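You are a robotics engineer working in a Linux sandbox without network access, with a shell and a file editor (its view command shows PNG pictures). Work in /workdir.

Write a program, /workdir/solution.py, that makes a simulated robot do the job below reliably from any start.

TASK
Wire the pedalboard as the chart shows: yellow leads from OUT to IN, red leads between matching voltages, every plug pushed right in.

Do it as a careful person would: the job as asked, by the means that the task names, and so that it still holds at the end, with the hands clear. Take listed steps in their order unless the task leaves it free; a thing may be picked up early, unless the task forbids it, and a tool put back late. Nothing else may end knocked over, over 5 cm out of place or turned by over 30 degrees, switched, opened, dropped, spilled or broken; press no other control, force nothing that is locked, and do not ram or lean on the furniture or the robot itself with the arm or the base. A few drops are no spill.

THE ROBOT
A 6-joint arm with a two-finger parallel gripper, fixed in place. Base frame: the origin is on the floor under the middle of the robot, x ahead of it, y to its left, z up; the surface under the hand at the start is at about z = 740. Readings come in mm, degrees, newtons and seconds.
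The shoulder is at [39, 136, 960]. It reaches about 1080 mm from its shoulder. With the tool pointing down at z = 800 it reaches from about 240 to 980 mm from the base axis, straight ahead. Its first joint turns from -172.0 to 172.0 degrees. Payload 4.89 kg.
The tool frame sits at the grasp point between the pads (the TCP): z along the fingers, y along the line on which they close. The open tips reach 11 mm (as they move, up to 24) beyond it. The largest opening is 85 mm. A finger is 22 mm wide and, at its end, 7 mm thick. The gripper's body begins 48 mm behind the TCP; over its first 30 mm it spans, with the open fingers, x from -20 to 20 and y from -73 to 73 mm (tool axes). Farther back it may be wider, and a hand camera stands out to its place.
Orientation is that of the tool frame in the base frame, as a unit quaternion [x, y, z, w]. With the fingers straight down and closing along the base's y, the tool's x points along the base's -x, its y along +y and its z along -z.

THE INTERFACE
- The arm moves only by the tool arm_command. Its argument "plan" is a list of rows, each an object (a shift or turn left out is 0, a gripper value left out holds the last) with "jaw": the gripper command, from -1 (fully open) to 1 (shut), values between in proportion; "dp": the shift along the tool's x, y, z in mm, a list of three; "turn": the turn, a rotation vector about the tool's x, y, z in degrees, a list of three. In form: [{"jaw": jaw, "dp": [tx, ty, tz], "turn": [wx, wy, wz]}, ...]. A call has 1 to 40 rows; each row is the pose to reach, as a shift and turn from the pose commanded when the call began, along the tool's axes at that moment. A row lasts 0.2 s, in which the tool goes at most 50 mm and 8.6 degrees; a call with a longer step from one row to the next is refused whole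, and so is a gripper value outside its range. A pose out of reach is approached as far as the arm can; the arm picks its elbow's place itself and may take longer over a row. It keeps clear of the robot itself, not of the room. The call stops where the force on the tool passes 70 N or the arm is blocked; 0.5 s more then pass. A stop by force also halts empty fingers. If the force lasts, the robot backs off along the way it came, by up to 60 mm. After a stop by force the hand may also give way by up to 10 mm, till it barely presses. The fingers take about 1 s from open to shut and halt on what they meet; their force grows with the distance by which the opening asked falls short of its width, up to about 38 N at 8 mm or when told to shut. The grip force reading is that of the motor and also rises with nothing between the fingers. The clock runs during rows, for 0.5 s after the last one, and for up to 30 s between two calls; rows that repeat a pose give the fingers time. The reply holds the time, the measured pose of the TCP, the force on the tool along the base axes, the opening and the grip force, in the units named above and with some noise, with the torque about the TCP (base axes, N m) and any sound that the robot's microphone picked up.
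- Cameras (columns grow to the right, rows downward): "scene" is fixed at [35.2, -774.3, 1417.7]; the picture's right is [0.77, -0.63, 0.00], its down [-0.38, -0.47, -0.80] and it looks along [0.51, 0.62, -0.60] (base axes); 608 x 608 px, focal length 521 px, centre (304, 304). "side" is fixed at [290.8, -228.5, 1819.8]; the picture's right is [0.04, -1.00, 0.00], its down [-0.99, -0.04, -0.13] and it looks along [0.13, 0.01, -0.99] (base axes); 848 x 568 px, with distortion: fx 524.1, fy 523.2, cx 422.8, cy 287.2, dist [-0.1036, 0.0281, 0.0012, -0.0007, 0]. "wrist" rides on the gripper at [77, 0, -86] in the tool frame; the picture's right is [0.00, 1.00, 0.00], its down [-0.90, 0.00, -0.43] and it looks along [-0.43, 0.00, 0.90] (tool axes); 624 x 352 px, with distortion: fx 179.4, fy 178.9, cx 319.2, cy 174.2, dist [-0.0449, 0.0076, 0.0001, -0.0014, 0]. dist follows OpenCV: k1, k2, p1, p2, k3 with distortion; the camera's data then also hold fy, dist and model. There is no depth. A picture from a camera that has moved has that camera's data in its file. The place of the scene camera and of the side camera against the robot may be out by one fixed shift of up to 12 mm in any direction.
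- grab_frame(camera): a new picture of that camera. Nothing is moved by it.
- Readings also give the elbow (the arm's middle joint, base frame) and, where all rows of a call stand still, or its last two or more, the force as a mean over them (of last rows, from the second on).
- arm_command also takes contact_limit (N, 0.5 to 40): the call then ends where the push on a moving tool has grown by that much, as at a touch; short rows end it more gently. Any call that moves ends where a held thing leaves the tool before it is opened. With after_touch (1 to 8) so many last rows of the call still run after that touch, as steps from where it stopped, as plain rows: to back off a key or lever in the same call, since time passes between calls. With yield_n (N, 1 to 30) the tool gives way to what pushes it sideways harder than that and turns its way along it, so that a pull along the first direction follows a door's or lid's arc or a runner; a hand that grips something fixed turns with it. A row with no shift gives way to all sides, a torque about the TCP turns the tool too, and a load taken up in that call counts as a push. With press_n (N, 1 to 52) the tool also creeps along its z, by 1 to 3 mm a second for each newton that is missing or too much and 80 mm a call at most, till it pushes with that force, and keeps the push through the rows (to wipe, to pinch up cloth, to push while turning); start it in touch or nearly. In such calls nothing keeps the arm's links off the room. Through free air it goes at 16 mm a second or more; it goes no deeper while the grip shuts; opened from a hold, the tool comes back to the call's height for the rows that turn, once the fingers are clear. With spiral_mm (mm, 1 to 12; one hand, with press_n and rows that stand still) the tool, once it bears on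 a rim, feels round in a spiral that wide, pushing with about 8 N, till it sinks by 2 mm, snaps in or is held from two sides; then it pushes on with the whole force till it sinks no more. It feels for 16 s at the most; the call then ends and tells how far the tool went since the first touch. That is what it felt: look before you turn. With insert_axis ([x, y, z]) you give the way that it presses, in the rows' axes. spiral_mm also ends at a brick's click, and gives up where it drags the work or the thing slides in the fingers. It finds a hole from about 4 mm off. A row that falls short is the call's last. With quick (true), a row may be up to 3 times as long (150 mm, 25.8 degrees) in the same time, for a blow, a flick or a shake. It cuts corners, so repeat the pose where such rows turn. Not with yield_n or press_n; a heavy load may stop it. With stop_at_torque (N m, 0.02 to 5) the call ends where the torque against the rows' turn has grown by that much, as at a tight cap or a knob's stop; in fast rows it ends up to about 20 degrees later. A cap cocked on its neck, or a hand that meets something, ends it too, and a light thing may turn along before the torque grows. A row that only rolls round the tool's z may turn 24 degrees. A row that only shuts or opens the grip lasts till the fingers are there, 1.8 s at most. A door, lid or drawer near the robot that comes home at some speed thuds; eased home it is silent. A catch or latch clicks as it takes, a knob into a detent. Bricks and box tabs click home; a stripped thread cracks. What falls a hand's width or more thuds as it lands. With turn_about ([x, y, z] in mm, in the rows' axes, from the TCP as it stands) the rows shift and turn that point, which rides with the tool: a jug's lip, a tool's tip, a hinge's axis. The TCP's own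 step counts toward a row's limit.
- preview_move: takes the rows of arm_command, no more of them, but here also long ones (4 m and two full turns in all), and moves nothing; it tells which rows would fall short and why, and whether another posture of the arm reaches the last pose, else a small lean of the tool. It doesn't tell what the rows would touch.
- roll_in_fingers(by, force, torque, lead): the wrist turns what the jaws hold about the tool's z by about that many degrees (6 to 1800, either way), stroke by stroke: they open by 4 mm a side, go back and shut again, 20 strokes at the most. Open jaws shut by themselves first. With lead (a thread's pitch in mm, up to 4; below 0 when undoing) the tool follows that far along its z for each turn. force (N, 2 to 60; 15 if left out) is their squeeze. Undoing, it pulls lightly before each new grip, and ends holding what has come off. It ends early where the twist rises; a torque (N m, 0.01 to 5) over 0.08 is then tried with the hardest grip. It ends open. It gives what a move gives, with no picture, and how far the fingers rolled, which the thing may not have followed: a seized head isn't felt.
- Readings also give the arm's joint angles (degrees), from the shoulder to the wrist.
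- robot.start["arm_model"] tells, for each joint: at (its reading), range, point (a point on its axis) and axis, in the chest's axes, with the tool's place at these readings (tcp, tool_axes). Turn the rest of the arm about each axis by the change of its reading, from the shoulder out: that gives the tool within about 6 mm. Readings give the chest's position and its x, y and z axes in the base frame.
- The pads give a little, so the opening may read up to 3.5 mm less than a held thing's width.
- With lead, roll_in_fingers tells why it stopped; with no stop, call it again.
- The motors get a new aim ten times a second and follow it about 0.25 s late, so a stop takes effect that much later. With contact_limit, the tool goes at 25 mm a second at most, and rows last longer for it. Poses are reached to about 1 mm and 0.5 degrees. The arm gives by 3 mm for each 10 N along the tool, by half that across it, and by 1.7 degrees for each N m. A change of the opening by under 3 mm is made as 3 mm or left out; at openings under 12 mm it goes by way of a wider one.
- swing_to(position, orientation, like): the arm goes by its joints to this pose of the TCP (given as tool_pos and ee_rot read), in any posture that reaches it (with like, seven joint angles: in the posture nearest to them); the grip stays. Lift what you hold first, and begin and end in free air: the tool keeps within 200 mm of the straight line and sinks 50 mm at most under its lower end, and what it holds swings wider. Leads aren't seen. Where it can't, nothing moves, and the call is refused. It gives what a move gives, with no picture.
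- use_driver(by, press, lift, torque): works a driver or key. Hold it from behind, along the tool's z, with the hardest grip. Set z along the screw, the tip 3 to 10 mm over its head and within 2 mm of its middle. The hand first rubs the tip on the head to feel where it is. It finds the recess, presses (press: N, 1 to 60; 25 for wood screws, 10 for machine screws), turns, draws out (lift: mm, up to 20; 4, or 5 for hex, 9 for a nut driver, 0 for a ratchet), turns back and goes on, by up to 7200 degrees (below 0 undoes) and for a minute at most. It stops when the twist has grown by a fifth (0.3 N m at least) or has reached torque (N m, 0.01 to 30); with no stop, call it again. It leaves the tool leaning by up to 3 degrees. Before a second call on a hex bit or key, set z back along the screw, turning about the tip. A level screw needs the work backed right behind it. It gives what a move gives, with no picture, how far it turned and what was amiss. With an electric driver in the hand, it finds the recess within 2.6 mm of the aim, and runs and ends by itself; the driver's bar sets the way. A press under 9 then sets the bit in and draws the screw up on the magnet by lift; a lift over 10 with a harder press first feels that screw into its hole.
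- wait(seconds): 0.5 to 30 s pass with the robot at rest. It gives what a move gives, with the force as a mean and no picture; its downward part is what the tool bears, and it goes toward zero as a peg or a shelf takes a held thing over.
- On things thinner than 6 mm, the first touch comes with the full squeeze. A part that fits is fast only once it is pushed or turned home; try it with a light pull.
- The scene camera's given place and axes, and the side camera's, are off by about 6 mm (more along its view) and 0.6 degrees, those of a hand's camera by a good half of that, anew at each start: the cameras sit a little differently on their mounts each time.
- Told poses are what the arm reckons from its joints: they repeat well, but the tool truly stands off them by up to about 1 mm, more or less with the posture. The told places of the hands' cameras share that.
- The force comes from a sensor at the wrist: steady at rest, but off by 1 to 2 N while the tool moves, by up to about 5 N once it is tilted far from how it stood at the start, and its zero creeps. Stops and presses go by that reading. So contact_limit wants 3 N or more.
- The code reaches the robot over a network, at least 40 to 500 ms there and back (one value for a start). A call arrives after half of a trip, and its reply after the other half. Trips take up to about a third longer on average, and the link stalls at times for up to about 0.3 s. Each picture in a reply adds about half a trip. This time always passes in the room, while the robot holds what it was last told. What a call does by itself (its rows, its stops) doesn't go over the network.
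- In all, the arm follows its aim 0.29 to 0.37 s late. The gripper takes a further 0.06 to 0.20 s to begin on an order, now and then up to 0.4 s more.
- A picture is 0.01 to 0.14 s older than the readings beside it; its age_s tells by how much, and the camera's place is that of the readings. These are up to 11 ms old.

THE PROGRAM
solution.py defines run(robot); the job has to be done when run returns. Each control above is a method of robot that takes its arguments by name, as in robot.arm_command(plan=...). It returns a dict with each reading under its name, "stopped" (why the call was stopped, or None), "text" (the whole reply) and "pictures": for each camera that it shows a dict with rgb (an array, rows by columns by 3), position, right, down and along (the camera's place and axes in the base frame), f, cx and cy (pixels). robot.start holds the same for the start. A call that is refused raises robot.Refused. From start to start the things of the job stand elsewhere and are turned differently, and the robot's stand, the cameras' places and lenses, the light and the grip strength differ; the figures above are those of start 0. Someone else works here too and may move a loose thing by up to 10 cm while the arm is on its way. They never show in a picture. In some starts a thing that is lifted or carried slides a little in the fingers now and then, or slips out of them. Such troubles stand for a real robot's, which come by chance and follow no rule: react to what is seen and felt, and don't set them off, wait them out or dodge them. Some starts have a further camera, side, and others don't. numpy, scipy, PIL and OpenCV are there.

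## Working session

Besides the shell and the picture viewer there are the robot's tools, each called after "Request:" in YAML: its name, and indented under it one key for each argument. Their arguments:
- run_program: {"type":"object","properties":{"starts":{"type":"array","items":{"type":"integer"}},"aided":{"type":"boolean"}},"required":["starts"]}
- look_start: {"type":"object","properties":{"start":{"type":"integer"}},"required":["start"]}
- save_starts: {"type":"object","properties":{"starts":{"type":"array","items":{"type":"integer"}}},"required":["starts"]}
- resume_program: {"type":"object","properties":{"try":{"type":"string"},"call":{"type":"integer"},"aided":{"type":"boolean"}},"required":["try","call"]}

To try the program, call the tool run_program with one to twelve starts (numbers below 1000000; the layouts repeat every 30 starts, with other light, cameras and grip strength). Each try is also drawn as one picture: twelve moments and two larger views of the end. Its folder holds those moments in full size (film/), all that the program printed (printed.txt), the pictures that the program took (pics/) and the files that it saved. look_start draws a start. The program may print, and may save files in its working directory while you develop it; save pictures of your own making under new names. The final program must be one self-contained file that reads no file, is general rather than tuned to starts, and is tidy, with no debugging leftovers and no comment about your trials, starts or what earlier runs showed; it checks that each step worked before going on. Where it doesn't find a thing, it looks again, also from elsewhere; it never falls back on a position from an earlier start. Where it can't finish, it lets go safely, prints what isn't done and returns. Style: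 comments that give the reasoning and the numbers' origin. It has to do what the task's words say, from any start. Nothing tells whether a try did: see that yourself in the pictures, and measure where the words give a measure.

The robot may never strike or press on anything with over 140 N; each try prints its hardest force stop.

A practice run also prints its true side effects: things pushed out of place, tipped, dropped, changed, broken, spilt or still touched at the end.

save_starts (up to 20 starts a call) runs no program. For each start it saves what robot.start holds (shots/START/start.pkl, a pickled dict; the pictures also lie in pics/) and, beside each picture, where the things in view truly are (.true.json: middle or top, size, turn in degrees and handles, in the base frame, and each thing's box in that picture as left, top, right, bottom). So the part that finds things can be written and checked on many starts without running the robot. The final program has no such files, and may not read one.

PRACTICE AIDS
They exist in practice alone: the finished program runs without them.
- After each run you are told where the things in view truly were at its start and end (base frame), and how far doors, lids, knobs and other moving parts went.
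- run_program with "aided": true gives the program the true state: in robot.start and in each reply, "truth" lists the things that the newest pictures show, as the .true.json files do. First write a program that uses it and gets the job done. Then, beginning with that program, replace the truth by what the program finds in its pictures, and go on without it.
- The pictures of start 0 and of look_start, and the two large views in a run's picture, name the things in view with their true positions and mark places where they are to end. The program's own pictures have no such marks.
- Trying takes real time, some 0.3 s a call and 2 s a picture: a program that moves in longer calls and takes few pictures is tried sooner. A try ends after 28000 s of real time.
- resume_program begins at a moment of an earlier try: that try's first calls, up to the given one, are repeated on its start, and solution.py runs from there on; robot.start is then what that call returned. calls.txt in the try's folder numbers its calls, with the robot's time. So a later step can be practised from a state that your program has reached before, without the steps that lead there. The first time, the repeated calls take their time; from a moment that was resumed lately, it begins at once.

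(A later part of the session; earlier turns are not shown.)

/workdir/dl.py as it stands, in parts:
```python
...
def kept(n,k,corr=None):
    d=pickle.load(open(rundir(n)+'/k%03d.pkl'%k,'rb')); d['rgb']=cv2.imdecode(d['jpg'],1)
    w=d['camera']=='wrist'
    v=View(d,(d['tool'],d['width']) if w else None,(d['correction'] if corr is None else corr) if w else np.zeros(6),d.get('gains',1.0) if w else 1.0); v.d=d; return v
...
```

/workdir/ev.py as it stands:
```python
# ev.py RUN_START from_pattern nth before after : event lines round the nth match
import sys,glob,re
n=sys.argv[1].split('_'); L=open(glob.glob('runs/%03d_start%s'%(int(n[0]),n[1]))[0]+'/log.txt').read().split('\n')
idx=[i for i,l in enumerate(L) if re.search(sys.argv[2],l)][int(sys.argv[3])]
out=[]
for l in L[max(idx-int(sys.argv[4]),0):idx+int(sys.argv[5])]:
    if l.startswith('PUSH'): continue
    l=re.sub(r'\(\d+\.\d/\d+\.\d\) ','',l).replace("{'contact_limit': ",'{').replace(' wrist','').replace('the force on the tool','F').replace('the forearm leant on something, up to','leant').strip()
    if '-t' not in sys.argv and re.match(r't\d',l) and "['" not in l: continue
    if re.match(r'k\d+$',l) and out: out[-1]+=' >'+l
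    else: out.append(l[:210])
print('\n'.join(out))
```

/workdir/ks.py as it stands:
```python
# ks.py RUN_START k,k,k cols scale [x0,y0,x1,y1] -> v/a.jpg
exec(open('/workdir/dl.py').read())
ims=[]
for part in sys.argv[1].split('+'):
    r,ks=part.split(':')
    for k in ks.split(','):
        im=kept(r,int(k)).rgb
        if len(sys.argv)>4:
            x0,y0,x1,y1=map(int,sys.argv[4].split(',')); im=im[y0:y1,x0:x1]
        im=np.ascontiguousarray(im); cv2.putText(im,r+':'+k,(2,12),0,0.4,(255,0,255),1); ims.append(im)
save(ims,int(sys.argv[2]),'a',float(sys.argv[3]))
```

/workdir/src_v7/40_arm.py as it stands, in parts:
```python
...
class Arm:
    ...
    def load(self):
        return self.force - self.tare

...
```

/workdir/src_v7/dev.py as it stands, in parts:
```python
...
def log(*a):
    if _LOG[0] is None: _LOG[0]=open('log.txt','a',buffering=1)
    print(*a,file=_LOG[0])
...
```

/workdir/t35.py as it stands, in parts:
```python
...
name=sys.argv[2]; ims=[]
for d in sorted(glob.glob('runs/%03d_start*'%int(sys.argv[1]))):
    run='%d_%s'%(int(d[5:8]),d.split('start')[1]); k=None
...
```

Request:
run_program:
  starts: [86,88,111,125,71,134,61,62,64,68]

```text
start 86: the program ran to its end; ended at 1008 s after 488 calls; force stops 0; side effects: none; picture: runs/031_start86/film.png
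truly, at the start (base frame, mm): yellow patch lead middle [696.0, -433.0, 744.0]; yellow patch plug middle [646.0, -368.0, 747.0], turned 43.0 degrees; yellow patch plug middle [684.0, -351.0, 747.0], turned -174.0 degrees; yellow patch lead middle [753.0, -420.0, 744.0]; yellow patch plug middle [732.0, -340.0, 747.0], turned 21.0 degrees; yellow patch plug middle [774.0, -340.0, 747.0], turned 163.0 degrees; yellow patch lead middle [820.0, -424.0, 744.0]; yellow patch plug middle [806.0, -343.0, 747.0], turned 15.0 degrees; yellow patch plug middle [848.0, -346.0, 747.0], turned 158.0 degrees; red power lead middle [581.0, 314.0, 742.0]; red power plug middle [574.0, 217.0, 746.0], turned 20.0 degrees; red power plug middle [615.0, 223.0, 746.0], turned 175.0 degrees; red power lead middle [729.0, 319.0, 742.0]; red power plug middle [682.0, 236.0, 746.0], turned 120.0 degrees; red power plug middle [720.0, 222.0, 746.0], turned -3.0 degrees; red power lead middle [817.0, 362.0, 742.0]
truly, at the end (base frame, mm): yellow patch lead middle [708.0, 50.0, 891.0]; yellow patch plug middle [707.0, 26.0, 811.0], turned 17.0 degrees; yellow patch plug middle [701.0, 71.0, 811.0], turned 13.0 degrees; yellow patch lead middle [720.0, -55.0, 890.0]; yellow patch plug middle [722.0, -79.0, 811.0], turned 19.0 degrees; yellow patch plug middle [715.0, -33.0, 811.0], turned 14.0 degrees; yellow patch lead middle [733.0, -159.0, 888.0]; yellow patch plug middle [736.0, -183.0, 811.0], turned 20.0 degrees; yellow patch plug middle [730.0, -138.0, 811.0], turned 15.0 degrees; red power lead middle [766.0, 23.0, 868.0]; red power plug middle [799.0, -75.0, 819.0], turned -124.0 degrees; red power plug middle [697.0, 100.0, 819.0], turned -176.0 degrees; red power lead middle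 [764.0, 43.0, 859.0]; red power plug middle [711.0, -3.0, 819.0], turned 141.0 degrees; red power plug middle [791.0, -16.0, 819.0], turned -83.0 degrees; red power lead middle [741.0, 1.0, 853.0]
All seven leads are plugged in.

start 88: the program ran to its end; ended at 1107 s after 548 calls; force stops 0; side effects: none; picture: runs/031_start88/film.png
truly, at the start (base frame, mm): yellow patch lead middle [513.0, -348.0, 744.0]; yellow patch plug middle [496.0, -266.0, 747.0], turned 17.0 degrees; yellow patch plug middle [538.0, -268.0, 747.0], turned 161.0 degrees; yellow patch lead middle [639.0, -445.0, 744.0]; yellow patch plug middle [608.0, -368.0, 747.0], turned 27.0 degrees; yellow patch plug middle [650.0, -363.0, 747.0], turned 170.0 degrees; yellow patch lead middle [705.0, -393.0, 744.0]; yellow patch plug middle [727.0, -313.0, 747.0], turned -10.0 degrees; yellow patch plug middle [763.0, -334.0, 747.0], turned 133.0 degrees; red power lead middle [529.0, 246.0, 743.0]; red power plug middle [484.0, 166.0, 746.0], turned -19.0 degrees; red power plug middle [522.0, 148.0, 746.0], turned 151.0 degrees; red power lead middle [559.0, 356.0, 742.0]; red power plug middle [571.0, 261.0, 746.0], turned 31.0 degrees; red power plug middle [611.0, 275.0, 746.0], turned -177.0 degrees; red power lead middle [692.0, 340.0, 742.0]
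truly, at the end (base frame, mm): yellow patch lead middle [694.0, -40.0, 891.0]; yellow patch plug middle [690.0, -61.0, 811.0], turned -6.0 degrees; yellow patch plug middle [691.0, -15.0, 812.0], turned -9.0 degrees; yellow patch lead middle [696.0, 72.0, 891.0]; yellow patch plug middle [692.0, 45.0, 811.0], turned 9.0 degrees; yellow patch plug middle [694.0, 90.0, 811.0], turned 5.0 degrees; yellow patch lead middle [693.0, -136.0, 891.0]; yellow patch plug middle [687.0, -166.0, 811.0], turned 10.0 degrees; yellow patch plug middle [688.0, -121.0, 812.0], turned 5.0 degrees; red power lead middle [726.0, 30.0, 871.0]; red power plug middle [694.0, 120.0, 819.0], turned -177.0 degrees; red power plug middle [766.0, -70.0, 820.0], turned -29.0 degrees; red power lead middle [756.0, 48.0, 870.0]; red power plug middle [692.0, 15.0, 819.0], turned 143.0 degrees; red power plug middle [768.0, -10.0, 820.0], turned -101.0 degrees; red power lead middle [722.0, 11.0, 864.0]
All seven leads are plugged in.

start 111: the program ran to its end; ended at 940 s after 463 calls; force stops 0; side effects: none; picture: runs/031_start111/film.png
truly, at the start (base frame, mm): yellow patch lead middle [538.0, -431.0, 744.0]; yellow patch plug middle [482.0, -369.0, 747.0], turned 47.0 degrees; yellow patch plug middle [520.0, -350.0, 747.0], turned -170.0 degrees; yellow patch lead middle [632.0, -438.0, 744.0]; yellow patch plug middle [581.0, -373.0, 747.0], turned 43.0 degrees; yellow patch plug middle [620.0, -356.0, 747.0], turned -174.0 degrees; yellow patch lead middle [721.0, -440.0, 744.0]; yellow patch plug middle [703.0, -359.0, 747.0], turned 18.0 degrees; yellow patch plug middle [745.0, -360.0, 747.0], turned 161.0 degrees; red power lead middle [444.0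, 370.0, 742.0]; red power plug middle [442.0, 274.0, 746.0], turned 23.0 degrees; red power plug middle [483.0, 282.0, 746.0], turned 178.0 degrees; red power lead middle [540.0, 352.0, 742.0]; red power plug middle [520.0, 258.0, 746.0], turned 13.0 degrees; red power plug middle [562.0, 258.0, 746.0], turned 167.0 degrees; red power lead middle [615.0, 364.0, 742.0]
truly, at the end (base frame, mm): yellow patch lead middle [601.0, 54.0, 891.0]; yellow patch plug middle [593.0, 32.0, 811.0], turned 0.0 degrees; yellow patch plug middle [600.0, 76.0, 811.0], turned -3.0 degrees; yellow patch lead middle [585.0, -50.0, 892.0]; yellow patch plug middle [577.0, -73.0, 811.0], turned 0.0 degrees; yellow patch plug middle [584.0, -27.0, 812.0], turned -3.0 degrees; yellow patch lead middle [568.0, -155.0, 892.0]; yellow patch plug middle [561.0, -176.0, 811.0], turned 1.0 degrees; yellow patch plug middle [568.0, -132.0, 812.0], turned -1.0 degrees; red power lead middle [597.0, -199.0, 816.0]; red power plug middle [557.0, -206.0, 820.0], turned 170.0 degrees; red power plug middle [643.0, -151.0, 819.0], turned 93.0 degrees; red power lead middle [596.0, 8.0, 849.0]; red power plug middle [652.0, -91.0, 820.0], turned -113.0 degrees; red power plug middle [605.0, 106.0, 819.0], turned -22.0 degrees; red power lead middle [649.0, 27.0, 833.0]
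All seven leads are plugged in.

start 125: the program ran to its end; ended at 1067 s after 494 calls; force stops 0; side effects: none; picture: runs/031_start125/film.png
truly, at the start (base frame, mm): yellow patch lead middle [620.0, -406.0, 744.0]; yellow patch plug middle [576.0, -335.0, 747.0], turned 37.0 degrees; yellow patch plug middle [616.0, -323.0, 747.0], turned -180.0 degrees; yellow patch lead middle [674.0, -384.0, 744.0]; yellow patch plug middle [665.0, -302.0, 747.0], turned 11.0 degrees; yellow patch plug middle [707.0, -308.0, 747.0], turned 154.0 degrees; yellow patch lead middle [803.0, -422.0, 744.0]; yellow patch plug middle [766.0, -347.0, 747.0], turned 31.0 degrees; yellow patch plug middle [808.0, -339.0, 747.0], turned 174.0 degrees; red power lead middle [584.0, 359.0, 742.0]; red power plug middle [551.0, 268.0, 746.0], turned 5.0 degrees; red power plug middle [593.0, 263.0, 746.0], turned 159.0 degrees; red power lead middle [650.0, 381.0, 742.0]; red power plug middle [635.0, 286.0, 746.0], turned 15.0 degrees; red power plug middle [677.0, 288.0, 746.0], turned 170.0 degrees; red power lead middle [878.0, 286.0, 744.0]
truly, at the end (base frame, mm): yellow patch lead middle [682.0, 98.0, 891.0]; yellow patch plug middle [675.0, 74.0, 811.0], turned 2.0 degrees; yellow patch plug middle [681.0, 119.0, 811.0], turned -1.0 degrees; yellow patch lead middle [668.0, -8.0, 891.0]; yellow patch plug middle [661.0, -31.0, 811.0], turned 1.0 degrees; yellow patch plug middle [667.0, 15.0, 811.0], turned -2.0 degrees; yellow patch lead middle [653.0, -113.0, 892.0]; yellow patch plug middle [646.0, -135.0, 811.0], turned -2.0 degrees; yellow patch plug middle [652.0, -90.0, 813.0], turned -3.0 degrees; red power lead middle [677.0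, 50.0, 855.0]; red power plug middle [736.0, -48.0, 819.0], turned -114.0 degrees; red power plug middle [685.0, 149.0, 819.0], turned -21.0 degrees; red power lead middle [742.0, 69.0, 864.0]; red power plug middle [671.0, 45.0, 819.0], turned 138.0 degrees; red power plug middle [744.0, 11.0, 819.0], turned -102.0 degrees; red power lead middle [662.0, -95.0, 864.0]
All seven leads are plugged in.

start 71: the program ran to its end; ended at 1041 s after 528 calls; force stops 0; side effects: none; picture: runs/031_start71/film.png
truly, at the start (base frame, mm): yellow patch lead middle [565.0, -482.0, 744.0]; yellow patch plug middle [581.0, -401.0, 747.0], turned -6.0 degrees; yellow patch plug middle [619.0, -419.0, 747.0], turned 138.0 degrees; yellow patch lead middle [756.0, -472.0, 744.0]; yellow patch plug middle [725.0, -395.0, 747.0], turned 28.0 degrees; yellow patch plug middle [766.0, -389.0, 747.0], turned 171.0 degrees; yellow patch lead middle [824.0, -499.0, 744.0]; yellow patch plug middle [815.0, -417.0, 747.0], turned 12.0 degrees; yellow patch plug middle [857.0, -423.0, 747.0], turned 155.0 degrees; red power lead middle [575.0, 308.0, 742.0]; red power plug middle [570.0, 212.0, 746.0], turned 21.0 degrees; red power plug middle [612.0, 218.0, 746.0], turned 176.0 degrees; red power lead middle [733.0, 274.0, 742.0]; red power plug middle [671.0, 206.0, 746.0], turned 145.0 degrees; red power plug middle [704.0, 178.0, 746.0], turned 120.0 degrees; red power lead middle [755.0, 271.0, 745.0]
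truly, at the end (base frame, mm): yellow patch lead middle [695.0, 7.0, 889.0]; yellow patch plug middle [697.0, -14.0, 811.0], turned -4.0 degrees; yellow patch plug middle [692.0, 31.0, 811.0], turned -10.0 degrees; yellow patch lead middle [707.0, -94.0, 890.0]; yellow patch plug middle [709.0, -119.0, 811.0], turned 13.0 degrees; yellow patch plug middle [704.0, -73.0, 811.0], turned 13.0 degrees; yellow patch lead middle [722.0, -202.0, 891.0]; yellow patch plug middle [720.0, -224.0, 811.0], turned -1.0 degrees; yellow patch plug middle [715.0, -179.0, 811.0], turned -4.0 degrees; red power lead middle [754.0, -20.0, 871.0]; red power plug middle [786.0, -118.0, 820.0], turned -124.0 degrees; red power plug middle [689.0, 60.0, 819.0], turned -164.0 degrees; red power lead middle [751.0, -2.0, 838.0]; red power plug middle [700.0, -44.0, 819.0], turned 128.0 degrees; red power plug middle [780.0, -58.0, 819.0], turned -93.0 degrees; red power lead middle [731.0, -48.0, 838.0]
All seven leads are plugged in.

start 134: the program ran to its end; ended at 1201 s after 579 calls; force stops 0; side effects: none; picture: runs/031_start134/film.png
truly, at the start (base frame, mm): yellow patch lead middle [624.0, -540.0, 744.0]; yellow patch plug middle [601.0, -460.0, 747.0], turned 22.0 degrees; yellow patch plug middle [643.0, -459.0, 747.0], turned 165.0 degrees; yellow patch lead middle [713.0, -524.0, 744.0]; yellow patch plug middle [704.0, -442.0, 747.0], turned 12.0 degrees; yellow patch plug middle [745.0, -448.0, 747.0], turned 155.0 degrees; yellow patch lead middle [802.0, -522.0, 744.0]; yellow patch plug middle [825.0, -442.0, 747.0], turned -11.0 degrees; yellow patch plug middle [861.0, -464.0, 747.0], turned 132.0 degrees; red power lead middle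 [637.0, 216.0, 742.0]; red power plug middle [589.0, 133.0, 746.0], turned -3.0 degrees; red power plug middle [628.0, 120.0, 746.0], turned 152.0 degrees; red power lead middle [713.0, 269.0, 744.0]; red power plug middle [679.0, 181.0, 747.0], turned -178.0 degrees; red power plug middle [696.0, 180.0, 746.0], turned 175.0 degrees; red power lead middle [745.0, 249.0, 745.0]
truly, at the end (base frame, mm): yellow patch lead middle [780.0, -45.0, 890.0]; yellow patch plug middle [776.0, -69.0, 811.0], turned 3.0 degrees; yellow patch plug middle [781.0, -25.0, 811.0], turned -2.0 degrees; yellow patch lead middle [759.0, -146.0, 875.0]; yellow patch plug middle [763.0, -175.0, 811.0], turned 6.0 degrees; yellow patch plug middle [768.0, -129.0, 811.0], turned -3.0 degrees; yellow patch lead middle [778.0, -249.0, 876.0]; yellow patch plug middle [750.0, -279.0, 811.0], turned 7.0 degrees; yellow patch plug middle [755.0, -234.0, 811.0], turned -1.0 degrees; red power lead middle [827.0, -86.0, 869.0]; red power plug middle [838.0, -191.0, 819.0], turned -128.0 degrees; red power plug middle [785.0, 5.0, 819.0], turned 175.0 degrees; red power lead middle [753.0, -286.0, 843.0]; red power plug middle [831.0, -251.0, 820.0], turned -89.0 degrees; red power plug middle [746.0, -308.0, 820.0], turned 21.0 degrees; red power lead middle [800.0, -108.0, 852.0]
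9V there was no room to take the plug
All seven leads are plugged in.

start 61: the program ran to its end; ended at 1076 s after 452 calls; force stops 0; side effects: none; picture: runs/031_start61/film.png
truly, at the start (base frame, mm): yellow patch lead middle [424.0, -424.0, 744.0]; yellow patch plug middle [420.0, -341.0, 747.0], turned 8.0 degrees; yellow patch plug middle [461.0, -350.0, 747.0], turned 151.0 degrees; yellow patch lead middle [632.0, -456.0, 744.0]; yellow patch plug middle [599.0, -380.0, 747.0], turned 29.0 degrees; yellow patch plug middle [640.0, -373.0, 747.0], turned 172.0 degrees; yellow patch lead middle [695.0, -456.0, 744.0]; yellow patch plug middle [704.0, -374.0, 747.0], turned -1.0 degrees; yellow patch plug middle [743.0, -388.0, 747.0], turned 142.0 degrees; red power lead middle [442.0, 366.0, 742.0]; red power plug middle [443.0, 269.0, 746.0], turned 25.0 degrees; red power plug middle [484.0, 279.0, 746.0], turned 180.0 degrees; red power lead middle [559.0, 331.0, 742.0]; red power plug middle [526.0, 240.0, 746.0], turned 4.0 degrees; red power plug middle [567.0, 235.0, 746.0], turned 159.0 degrees; red power lead middle [620.0, 335.0, 742.0]
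truly, at the end (base frame, mm): yellow patch lead middle [649.0, -152.0, 891.0]; yellow patch plug middle [649.0, -173.0, 811.0], turned 5.0 degrees; yellow patch plug middle [640.0, -129.0, 811.0], turned 5.0 degrees; yellow patch lead middle [604.0, 56.0, 887.0]; yellow patch plug middle [608.0, 34.0, 812.0], turned 23.0 degrees; yellow patch plug middle [600.0, 78.0, 811.0], turned 16.0 degrees; yellow patch lead middle [628.0, -46.0, 891.0]; yellow patch plug middle [629.0, -70.0, 811.0], turned 21.0 degrees; yellow patch plug middle [620.0, -25.0, 811.0], turned 17.0 degrees; red power lead middle [666.0, -119.0, 856.0]; red power plug middle [654.0, -203.0, 819.0], turned -177.0 degrees; red power plug middle [717.0, -121.0, 819.0], turned -82.0 degrees; red power lead middle [663.0, 33.0, 877.0]; red power plug middle [706.0, -62.0, 819.0], turned -121.0 degrees; red power plug middle [594.0, 107.0, 819.0], turned -167.0 degrees; red power lead middle [669.0, 49.0, 837.0]
All seven leads are plugged in.

start 62: the program ran to its end; ended at 1529 s after 708 calls; force stops 0; side effects: none; picture: runs/031_start62/film.png
truly, at the start (base frame, mm): yellow patch lead middle [574.0, -564.0, 744.0]; yellow patch plug middle [578.0, -481.0, 747.0], turned 2.0 degrees; yellow patch plug middle [618.0, -494.0, 747.0], turned 145.0 degrees; yellow patch lead middle [693.0, -537.0, 744.0]; yellow patch plug middle [663.0, -459.0, 747.0], turned 27.0 degrees; yellow patch plug middle [705.0, -454.0, 747.0], turned 170.0 degrees; yellow patch lead middle [811.0, -560.0, 744.0]; yellow patch plug middle [761.0, -494.0, 747.0], turned 42.0 degrees; yellow patch plug middle [800.0, -478.0, 747.0], turned -175.0 degrees; red power lead middle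 [562.0, 164.0, 742.0]; red power plug middle [529.0, 73.0, 746.0], turned 5.0 degrees; red power plug middle [571.0, 68.0, 746.0], turned 159.0 degrees; red power lead middle [676.0, 233.0, 744.0]; red power plug middle [622.0, 154.0, 746.0], turned 152.0 degrees; red power plug middle [656.0, 138.0, 746.0], turned 158.0 degrees; red power lead middle [721.0, 205.0, 742.0]
truly, at the end (base frame, mm): yellow patch lead middle [727.0, -59.0, 853.0]; yellow patch plug middle [742.0, -73.0, 811.0], turned -5.0 degrees; yellow patch plug middle [740.0, -28.0, 811.0], turned -6.0 degrees; yellow patch lead middle [746.0, -154.0, 890.0]; yellow patch plug middle [746.0, -179.0, 811.0], turned 13.0 degrees; yellow patch plug middle [744.0, -133.0, 811.0], turned 8.0 degrees; yellow patch lead middle [754.0, -263.0, 891.0]; yellow patch plug middle [750.0, -284.0, 811.0], turned -5.0 degrees; yellow patch plug middle [748.0, -239.0, 811.0], turned -10.0 degrees; red power lead middle [800.0, -81.0, 871.0]; red power plug middle [823.0, -182.0, 819.0], turned -135.0 degrees; red power plug middle [739.0, 2.0, 820.0], turned -172.0 degrees; red power lead middle [805.0, -65.0, 868.0]; red power plug middle [744.0, -103.0, 820.0], turned 134.0 degrees; red power plug middle [821.0, -123.0, 819.0], turned -92.0 degrees; red power lead middle [764.0, -105.0, 860.0]
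15V there was no room to take the plug
15V there was no room to take the plug
15V there was no room to take the plug
15V there was no room to take the plug
15V there was no room to take the plug
15V there was no room to take the plug
All seven leads are plugged in.

start 64: the program ran to its end; ended at 982 s after 519 calls; force stops 0; side effects: none; picture: runs/031_start64/film.png
truly, at the start (base frame, mm): yellow patch lead middle [378.0, -508.0, 744.0]; yellow patch plug middle [371.0, -425.0, 747.0], turned 10.0 degrees; yellow patch plug middle [412.0, -433.0, 747.0], turned 153.0 degrees; yellow patch lead middle [542.0, -527.0, 744.0]; yellow patch plug middle [538.0, -444.0, 747.0], turned 8.0 degrees; yellow patch plug middle [579.0, -453.0, 747.0], turned 151.0 degrees; yellow patch lead middle [633.0, -534.0, 744.0]; yellow patch plug middle [619.0, -452.0, 747.0], turned 15.0 degrees; yellow patch plug middle [661.0, -456.0, 747.0], turned 158.0 degrees; red power lead middle [433.0, 174.0, 742.0]; red power plug middle [378.0, 95.0, 746.0], turned -10.0 degrees; red power plug middle [417.0, 79.0, 746.0], turned 139.0 degrees; red power lead middle [496.0, 236.0, 742.0]; red power plug middle [483.0, 140.0, 746.0], turned 12.0 degrees; red power plug middle [524.0, 144.0, 746.0], turned 171.0 degrees; red power lead middle [569.0, 266.0, 742.0]
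truly, at the end (base frame, mm): yellow patch lead middle [592.0, -164.0, 891.0]; yellow patch plug middle [588.0, -186.0, 811.0], turned -4.0 degrees; yellow patch plug middle [587.0, -141.0, 811.0], turned -7.0 degrees; yellow patch lead middle [590.0, -59.0, 891.0]; yellow patch plug middle [587.0, -81.0, 811.0], turned -5.0 degrees; yellow patch plug middle [586.0, -35.0, 811.0], turned -7.0 degrees; yellow patch lead middle [594.0, -268.0, 891.0]; yellow patch plug middle [590.0, -291.0, 811.0], turned 11.0 degrees; yellow patch plug middle [589.0, -247.0, 811.0], turned 8.0 degrees; red power lead middle [602.0, -244.0, 858.0]; red power plug middle [589.0, -322.0, 820.0], turned -179.0 degrees; red power plug middle [666.0, -253.0, 819.0], turned -90.0 degrees; red power lead middle [643.0, -92.0, 869.0]; red power plug middle [665.0, -192.0, 819.0], turned -125.0 degrees; red power plug middle [586.0, -6.0, 819.0], turned -175.0 degrees; red power lead middle [641.0, -70.0, 858.0]
All seven leads are plugged in.

start 68: the program ran to its end; ended at 1166 s after 588 calls; force stops 0; side effects: none; picture: runs/031_start68/film.png
truly, at the start (base frame, mm): yellow patch lead middle [570.0, -363.0, 744.0]; yellow patch plug middle [533.0, -288.0, 747.0], turned 32.0 degrees; yellow patch plug middle [575.0, -280.0, 747.0], turned 175.0 degrees; yellow patch lead middle [723.0, -365.0, 744.0]; yellow patch plug middle [700.0, -286.0, 747.0], turned 22.0 degrees; yellow patch plug middle [742.0, -284.0, 747.0], turned 165.0 degrees; yellow patch lead middle [798.0, -370.0, 744.0]; yellow patch plug middle [777.0, -290.0, 747.0], turned 21.0 degrees; yellow patch plug middle [819.0, -290.0, 747.0], turned 163.0 degrees; red power lead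 middle [570.0, 365.0, 742.0]; red power plug middle [519.0, 283.0, 746.0], turned -7.0 degrees; red power plug middle [559.0, 269.0, 746.0], turned 147.0 degrees; red power lead middle [637.0, 365.0, 742.0]; red power plug middle [616.0, 270.0, 746.0], turned 12.0 degrees; red power plug middle [658.0, 271.0, 746.0], turned 166.0 degrees; red power lead middle [761.0, 400.0, 742.0]
truly, at the end (base frame, mm): yellow patch lead middle [663.0, 93.0, 859.0]; yellow patch plug middle [686.0, 83.0, 811.0], turned -2.0 degrees; yellow patch plug middle [681.0, 128.0, 811.0], turned -3.0 degrees; yellow patch lead middle [698.0, 7.0, 890.0]; yellow patch plug middle [696.0, -22.0, 811.0], turned 16.0 degrees; yellow patch plug middle [691.0, 24.0, 811.0], turned 12.0 degrees; yellow patch lead middle [706.0, -108.0, 885.0]; yellow patch plug middle [705.0, -127.0, 811.0], turned 17.0 degrees; yellow patch plug middle [701.0, -82.0, 811.0], turned 12.0 degrees; red power lead middle [745.0, 78.0, 867.0]; red power plug middle [773.0, -22.0, 820.0], turned -125.0 degrees; red power plug middle [679.0, 158.0, 819.0], turned -167.0 degrees; red power lead middle [732.0, 52.0, 903.0]; red power plug middle [688.0, 54.0, 819.0], turned -71.0 degrees; red power plug middle [767.0, 38.0, 819.0], turned -92.0 degrees; red power lead middle [716.0, 45.0, 858.0]
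All seven leads are plugged in.
```

```bash
cd /workdir; cat o0.txt | tail -5; ls runs/031_start62 | head -20; ls runs/031_start62/film | head -20; python3 ev.py 31_62 '^SETBACK' 1 14 70
```

```text
5 9V grasp nograsp (-394 214 -59.5 az298 el0 q1.00) r950 
5 9V grasp nograsp (-286 243 -59.5 az300 el0 q1.00) r927 
3 9V grasp nograsp (-275 210 -59.5 az283 el0 q1.00) r933 
3 9V grasp nograsp (-369 222 -59.5 az298 el0 q1.00) r966 
{'ok': 257}
calls.txt
film
film.png
k001.pkl
k002.pkl
k003.pkl
k004.pkl
k005.pkl
k006.pkl
k007.pkl
k008.pkl
k009.pkl
k010.pkl
k011.pkl
k012.pkl
k013.pkl
k014.pkl
k015.pkl
k016.pkl
k017.pkl
00_0s.png
01_52s.png
02_101s.png
03_144s.png
04_229s.png
05_356s.png
06_550s.png
07_719s.png
08_891s.png
09_1045s.png
10_1285s.png
11_1529s.png
k088 >k089 >k090
SCAN red -275 142 ['(-268 167 -59.5 az246 el0 q1.03)', '(-284 128 -59.5 az248 el0 q0.90)', '(-283 143 -59.5 az78 el0 q0.88)'] >k091
SLIDE (-283 143 -59.5 az78 el0 q0.88) ['(-283 143 -59.5 az78 el0 q0.86)', '(-286 129 -59.5 az248 el0 q0.76)'] [-38.2  20.8   0. ] >k092
SETBACK ('15V', 'TREMOLO DC') there was no room to take the plug >k093
RESYNC [ 0.5 -0.1 -0.4] >k094 >k095 >k096
SCAN red -283 143 ['(-270 168 -59.5 az246 el0 q1.02)', '(-284 129 -59.5 az248 el0 q0.90)', '(-283 143 -59.5 az78 el0 q0.85)'] >k097
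SLIDE (-283 143 -59.5 az78 el0 q0.85) ['(-283 141 -59.5 az78 el0 q0.82)', '(-284 129 -59.5 az248 el0 q0.76)'] [-38.2  20.8   0. ] >k098
SETBACK ('15V', 'TREMOLO DC') there was no room to take the plug >k099
RESYNC [-0.4  0.1 -0.3] >k100 >k101
BOARD AT [ 0.1 -0.4  0. ] 0.01 7 [ 5.2 -6.2  0. ] >k102
SCAN red -283 143 ['(-271 169 -59.5 az246 el0 q1.03)', '(-283 128 -59.5 az248 el0 q0.89)', '(-272 139 -59.5 az78 el0 q0.86)'] >k103
SLIDE (-272 139 -59.5 az78 el0 q0.86) ['(-274 139 -59.5 az78 el0 q0.87)'] [-38.2  20.8   0. ] >k104
SETBACK ('15V', 'TREMOLO DC') there was no room to take the plug >k105
RESYNC [-0.   0.1 -0.5] >k106 >k107 >k108
SCAN red -272 139 ['(-272 169 -59.5 az245 el0 q1.03)', '(-283 128 -59.5 az248 el0 q0.89)', '(-284 143 -59.5 az78 el0 q0.84)'] >k109
SLIDE (-284 143 -59.5 az78 el0 q0.84) ['(-286 143 -59.5 az78 el0 q0.89)', '(-285 129 -59.5 az248 el0 q0.74)'] [-38.2  20.8   0. ] >k110
SETBACK ('15V', 'TREMOLO DC') there was no room to take the plug >k111
RESYNC [-0.1 -0.   0.2] >k112 >k113 >k114
SCAN red -284 143 ['(-274 169 -59.5 az243 el0 q1.02)', '(-283 129 -59.5 az248 el0 q0.88)', '(-281 142 -59.5 az78 el0 q0.87)'] >k115
SLIDE (-281 142 -59.5 az78 el0 q0.87) ['(-283 142 -59.5 az78 el0 q0.88)', '(-285 128 -59.5 az248 el0 q0.74)'] [-38.2  20.8   0. ]
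```

View /workdir/runs/031_start62/film.png

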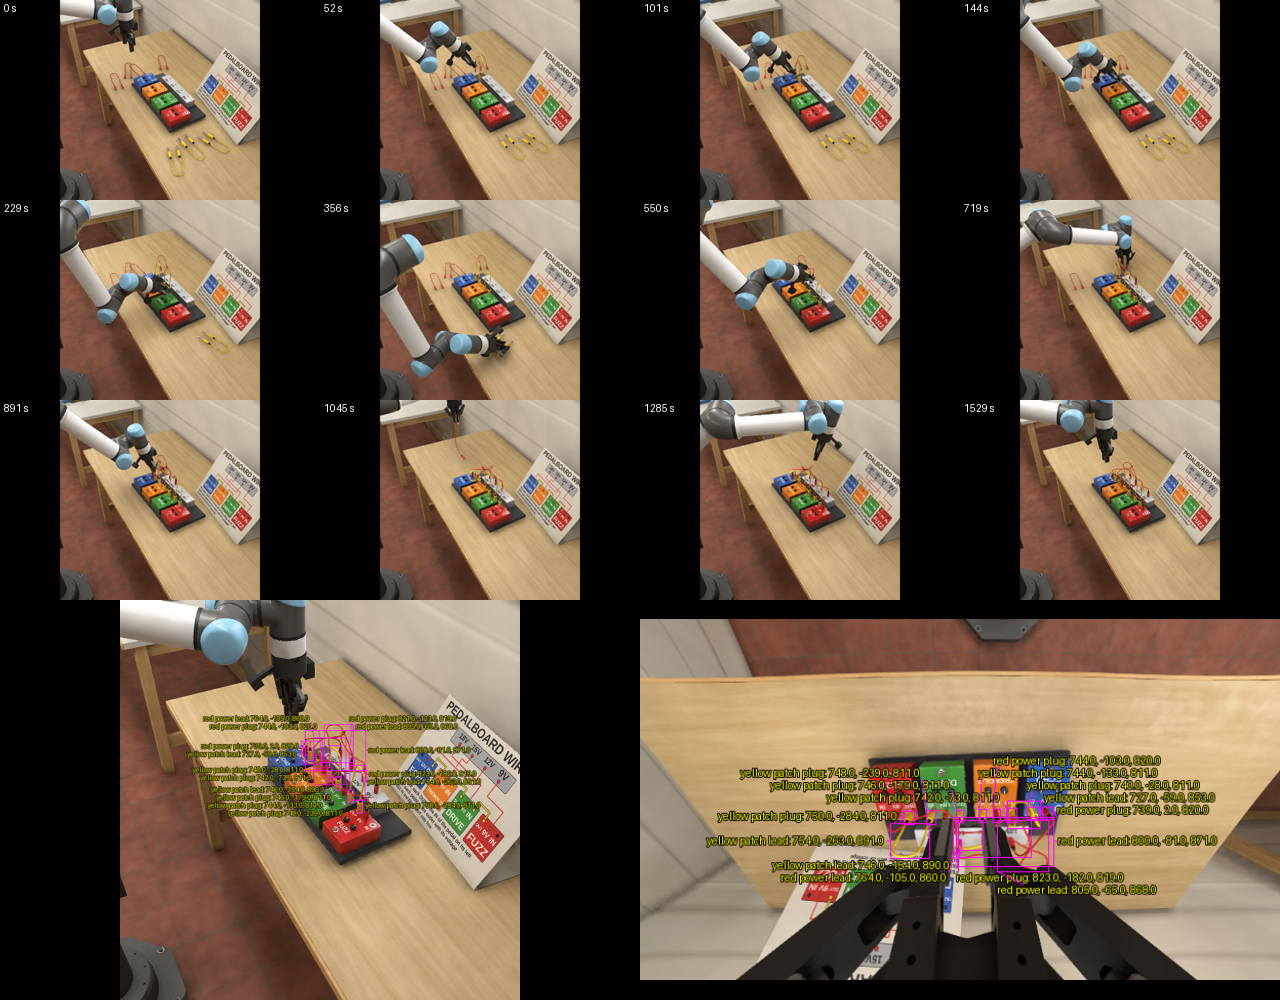

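```bash
cd /workdir && python3 ev.py 31_62 '^SLIDE' 1 3 12 -t; python3 ks.py 31_62:90,91,92,93,103,104 2 1.3
```

```text
SCAN red -275 142 ['(-268 167 -59.5 az246 el0 q1.03)', '(-284 128 -59.5 az248 el0 q0.90)', '(-283 143 -59.5 az78 el0 q0.88)']
t685 5r  p [893.3, 124.1, 827.8] F [0.6, -0.3, 1.4] w 26.4 e0.7/0.23 >k091
SLIDE (-283 143 -59.5 az78 el0 q0.88) ['(-283 143 -59.5 az78 el0 q0.86)', '(-286 129 -59.5 az248 el0 q0.76)'] [-38.2  20.8   0. ]
t687 6r  p [892.3, 124.7, 778.0] F [0.4, -0.8, 1.1] w 26.4 e0.2/0.26
t692 19r {'press_n': 4.0} p [911.6, 163.9, 770.1] F [0.0, -0.7, 0.6] w 26.4 e0.0/0.00 >k092
t694 5r  p [912.0, 163.6, 817.6] F [0.4, -1.0, -0.4] w 26.4 e0.4/0.29
SETBACK ('15V', 'TREMOLO DC') there was no room to take the plug >k093
t696 3r  p [912.2, 163.4, 817.5] F [0.4, -0.7, -0.6] w 26.4 e0.6/0.29
RESYNC [ 0.5 -0.1 -0.4]
t698 6r  p [784.0, 79.0, 963.3] F [1.3, -0.8, 0.0] w 26.4 e1.2/0.31 >k094
t703 15r  p [766.6, -328.6, 975.1] F [0.3, 0.1, 0.1] w 26.4 e2.1/0.27
(1374, 1622, 3)
```

View /workdir/v/a.jpg

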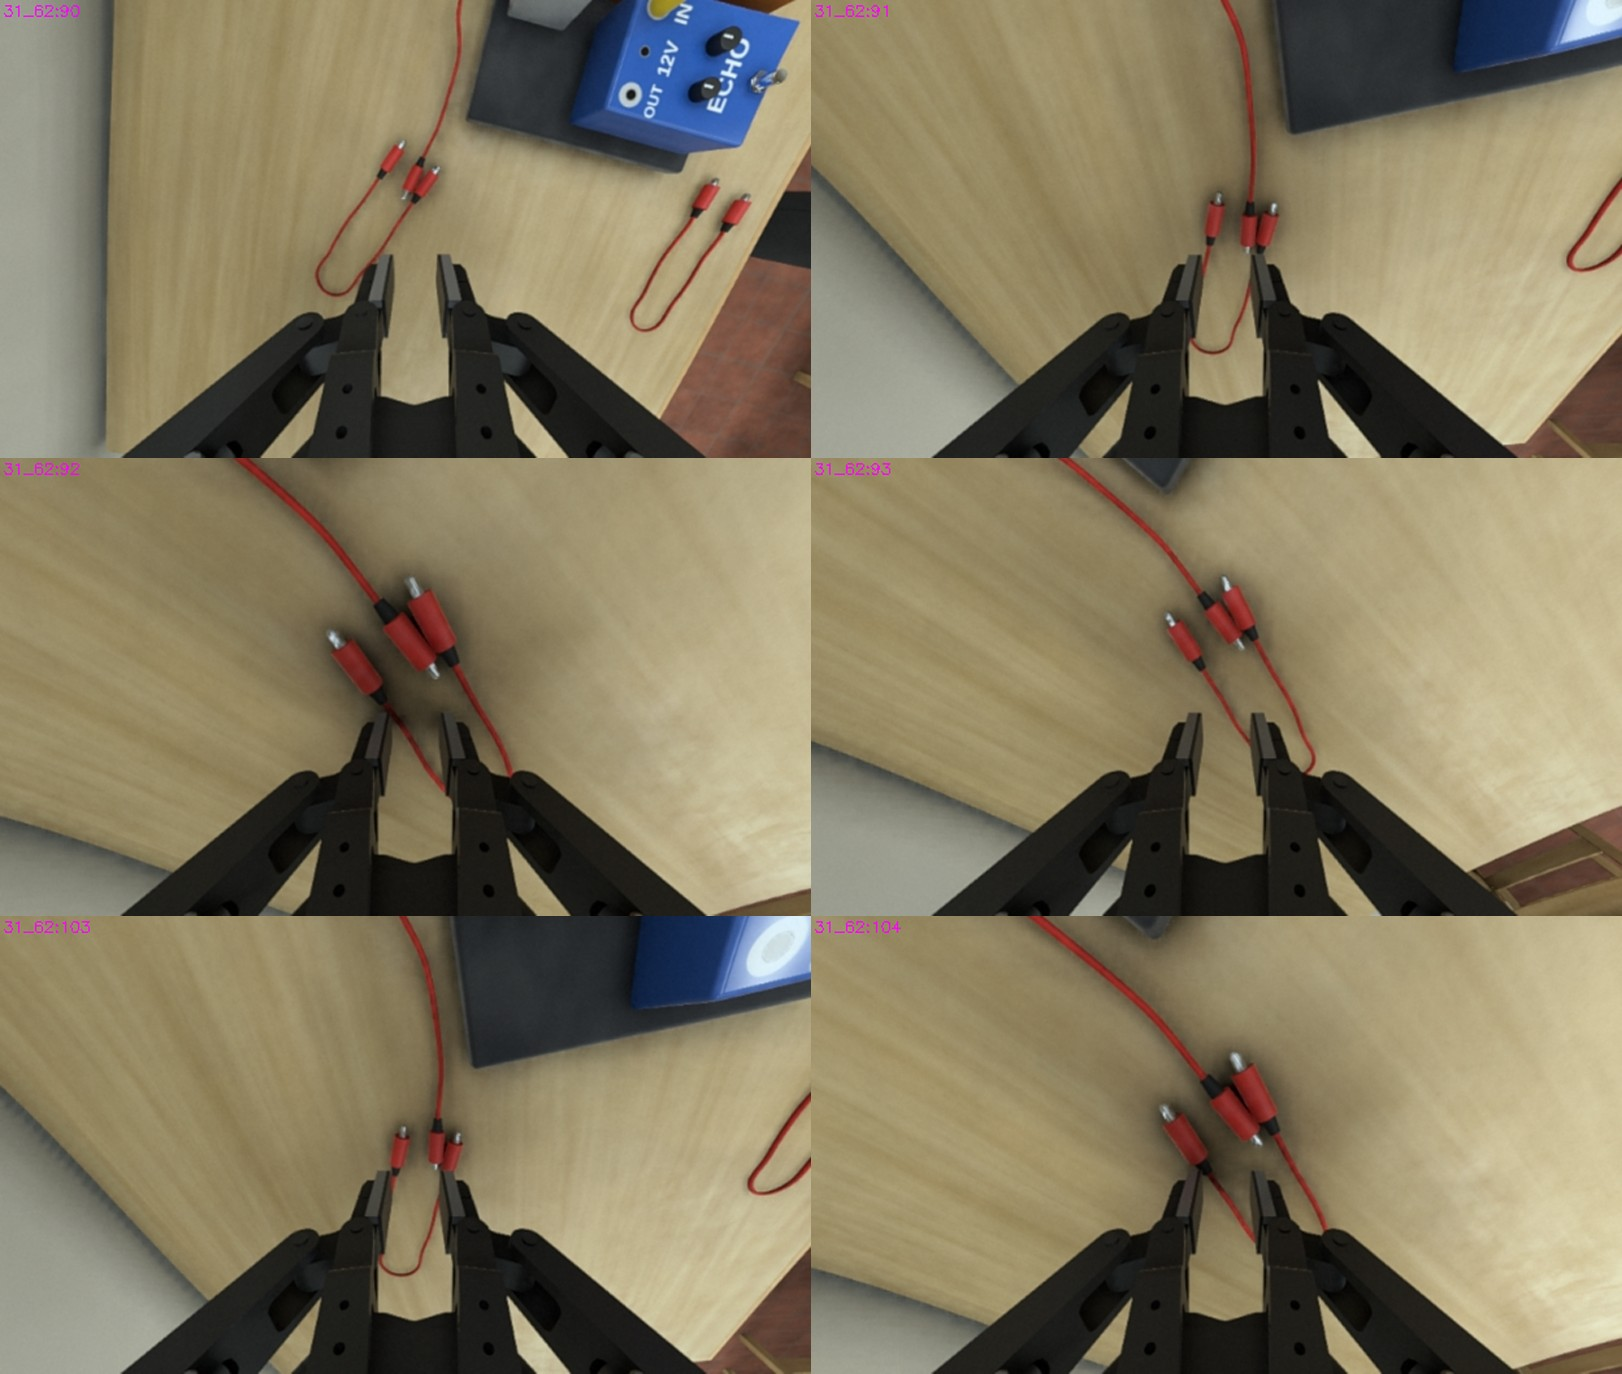

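```bash
cd /workdir && for s in 86 88 111 125 71 134 61 62 64 68; do echo "$s: snaps $(grep -c 'heard.*snap' runs/031_start$s/log.txt) $(grep '^INSPECT' runs/031_start$s/log.txt | awk '{printf "%s ", ($(NF-1)=="None"?"-":sprintf("%.1f",$(NF-1)))}') | FREE $(grep -c '^FREE' runs/031_start$s/log.txt) PUT $(grep -c '^PUT' runs/031_start$s/log.txt) TURNED $(grep -c '^TURNED' runs/031_start$s/log.txt) MISS $(grep -c '^MISS' runs/031_start$s/log.txt) PRESS $(grep -c '^PRESS' runs/031_start$s/log.txt) PROBE $(grep -c '^PROBE' runs/031_start$s/log.txt)"; done; grep -h '^LAY' runs/031_start62/log.txt; grep -h -o "heard[^']*" runs/031_start*/log.txt | sort | uniq -c
```

```text
86: snaps 14 1.6 1.6 1.9 1.6 2.1 3.1 - - 1.4 0.6 1.1 0.4 2.1 2.1  | FREE 0 PUT 1 TURNED 0 MISS 0 PRESS 7 PROBE 11
88: snaps 14 0.6 0.6 1.9 2.4 2.1 3.9 1.1 1.9 1.1 0.1 0.4 - 1.1 -0.4  | FREE 0 PUT 1 TURNED 1 MISS 0 PRESS 12 PROBE 11
111: snaps 14 2.4 2.4 0.1 1.9 0.6 2.1 -0.4 0.6 0.1 0.1 0.6 0.1 0.1 2.9  | FREE 0 PUT 0 TURNED 0 MISS 0 PRESS 6 PROBE 11
125: snaps 14 1.6 1.9 1.1 1.1 0.6 2.4 - 0.6 1.1 -0.9 0.6 0.1 - 0.1  | FREE 0 PUT 2 TURNED 0 MISS 0 PRESS 6 PROBE 11
71: snaps 14 1.4 2.1 1.4 1.1 1.4 0.9 -0.4 1.6 - 0.9 -0.1 -0.6 1.1 2.9  | FREE 0 PUT 2 TURNED 0 MISS 1 PRESS 9 PROBE 11
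134: snaps 14 1.9 2.6 2.1 0.9 0.4 0.4 - 0.4 - 0.4 -0.6 - - 0.6  | FREE 0 PUT 1 TURNED 0 MISS 0 PRESS 11 PROBE 13
61: snaps 14 1.6 0.6 2.6 0.9 2.1 1.1 0.4 - 0.6 0.4 0.1 -0.1 -0.1 0.4  | FREE 0 PUT 0 TURNED 0 MISS 0 PRESS 2 PROBE 11
62: snaps 14 1.9 1.9 2.1 1.1 2.1 1.6 - 2.1 - 0.9 0.4 - 2.4 1.9 1.4 1.9 1.1 1.9 1.1 - 1.4 - 0.9 -0.6 - 0.4 -2.1  | FREE 0 PUT 2 TURNED 0 MISS 3 PRESS 10 PROBE 12
64: snaps 14 0.6 0.4 0.4 0.1 0.9 1.4 - 0.1 0.9 -0.4 0.1 1.1 0.9 -0.4  | FREE 0 PUT 0 TURNED 0 MISS 0 PRESS 12 PROBE 12
68: snaps 14 1.1 1.1 1.9 0.6 0.4 1.1 0.9 0.9 0.6 0.6 0.4 - 0.9 0.1  | FREE 0 PUT 2 TURNED 0 MISS 7 PRESS 6 PROBE 11
LAY (-329 55 -59.5 az95 el0 q1.00)
LAY (-259 148 -59.5 az73 el0 q1.00)
LAY (-376 100 -59.5 az65 el0 q1.00)
LAY (-113 205 -59.5 az58 el0 q1.00)
    140 heard: snap
```

```bash
cd /workdir && cat > fin.py <<'EOF'
# montage of the last inspection pictures of each start of a run: fin.py RUN [starts]
import sys,glob,pickle,cv2,numpy as np,re
run=sys.argv[1]
dirs=sorted(glob.glob('runs/%03d_start*'%int(run)),key=lambda d:int(d.split('start')[1]))
if len(sys.argv)>2: dirs=[d for d in dirs if d.split('start')[1] in sys.argv[2].split(',')]
rows=[]
for d in dirs:
    L=open(d+'/log.txt').read().split('\n')
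    ks=[];last=None
    for l in L:
        m=re.match(r'\s+k(\d+) wrist',l)
        if m: last=int(m.group(1))
        if l.startswith('INSPECT') and int(l.split()[-1])>0: ks.append(last)
    ks=[ks[i] for i in np.linspace(0,len(ks)-1,3).round().astype(int)] if ks else [last]*3
    row=[]
    for k in ks:
        im=cv2.imdecode(pickle.load(open(d+'/k%03d.pkl'%k,'rb'))['jpg'],1)[...,::-1]
        im=cv2.resize(np.ascontiguousarray(im[10:230,140:500]),None,fx=1.6,fy=1.6,interpolation=cv2.INTER_CUBIC)
        cv2.putText(im,'%s:%d'%(d.split('start')[1],k),(3,16),0,0.6,(255,0,255),2); row.append(im)
    rows.append(np.hstack(row))
cv2.imwrite('v/a.jpg',np.vstack(rows),[1,88])
EOF
python3 fin.py 31 61,62,64,68,71
```

```text
(no output)
```

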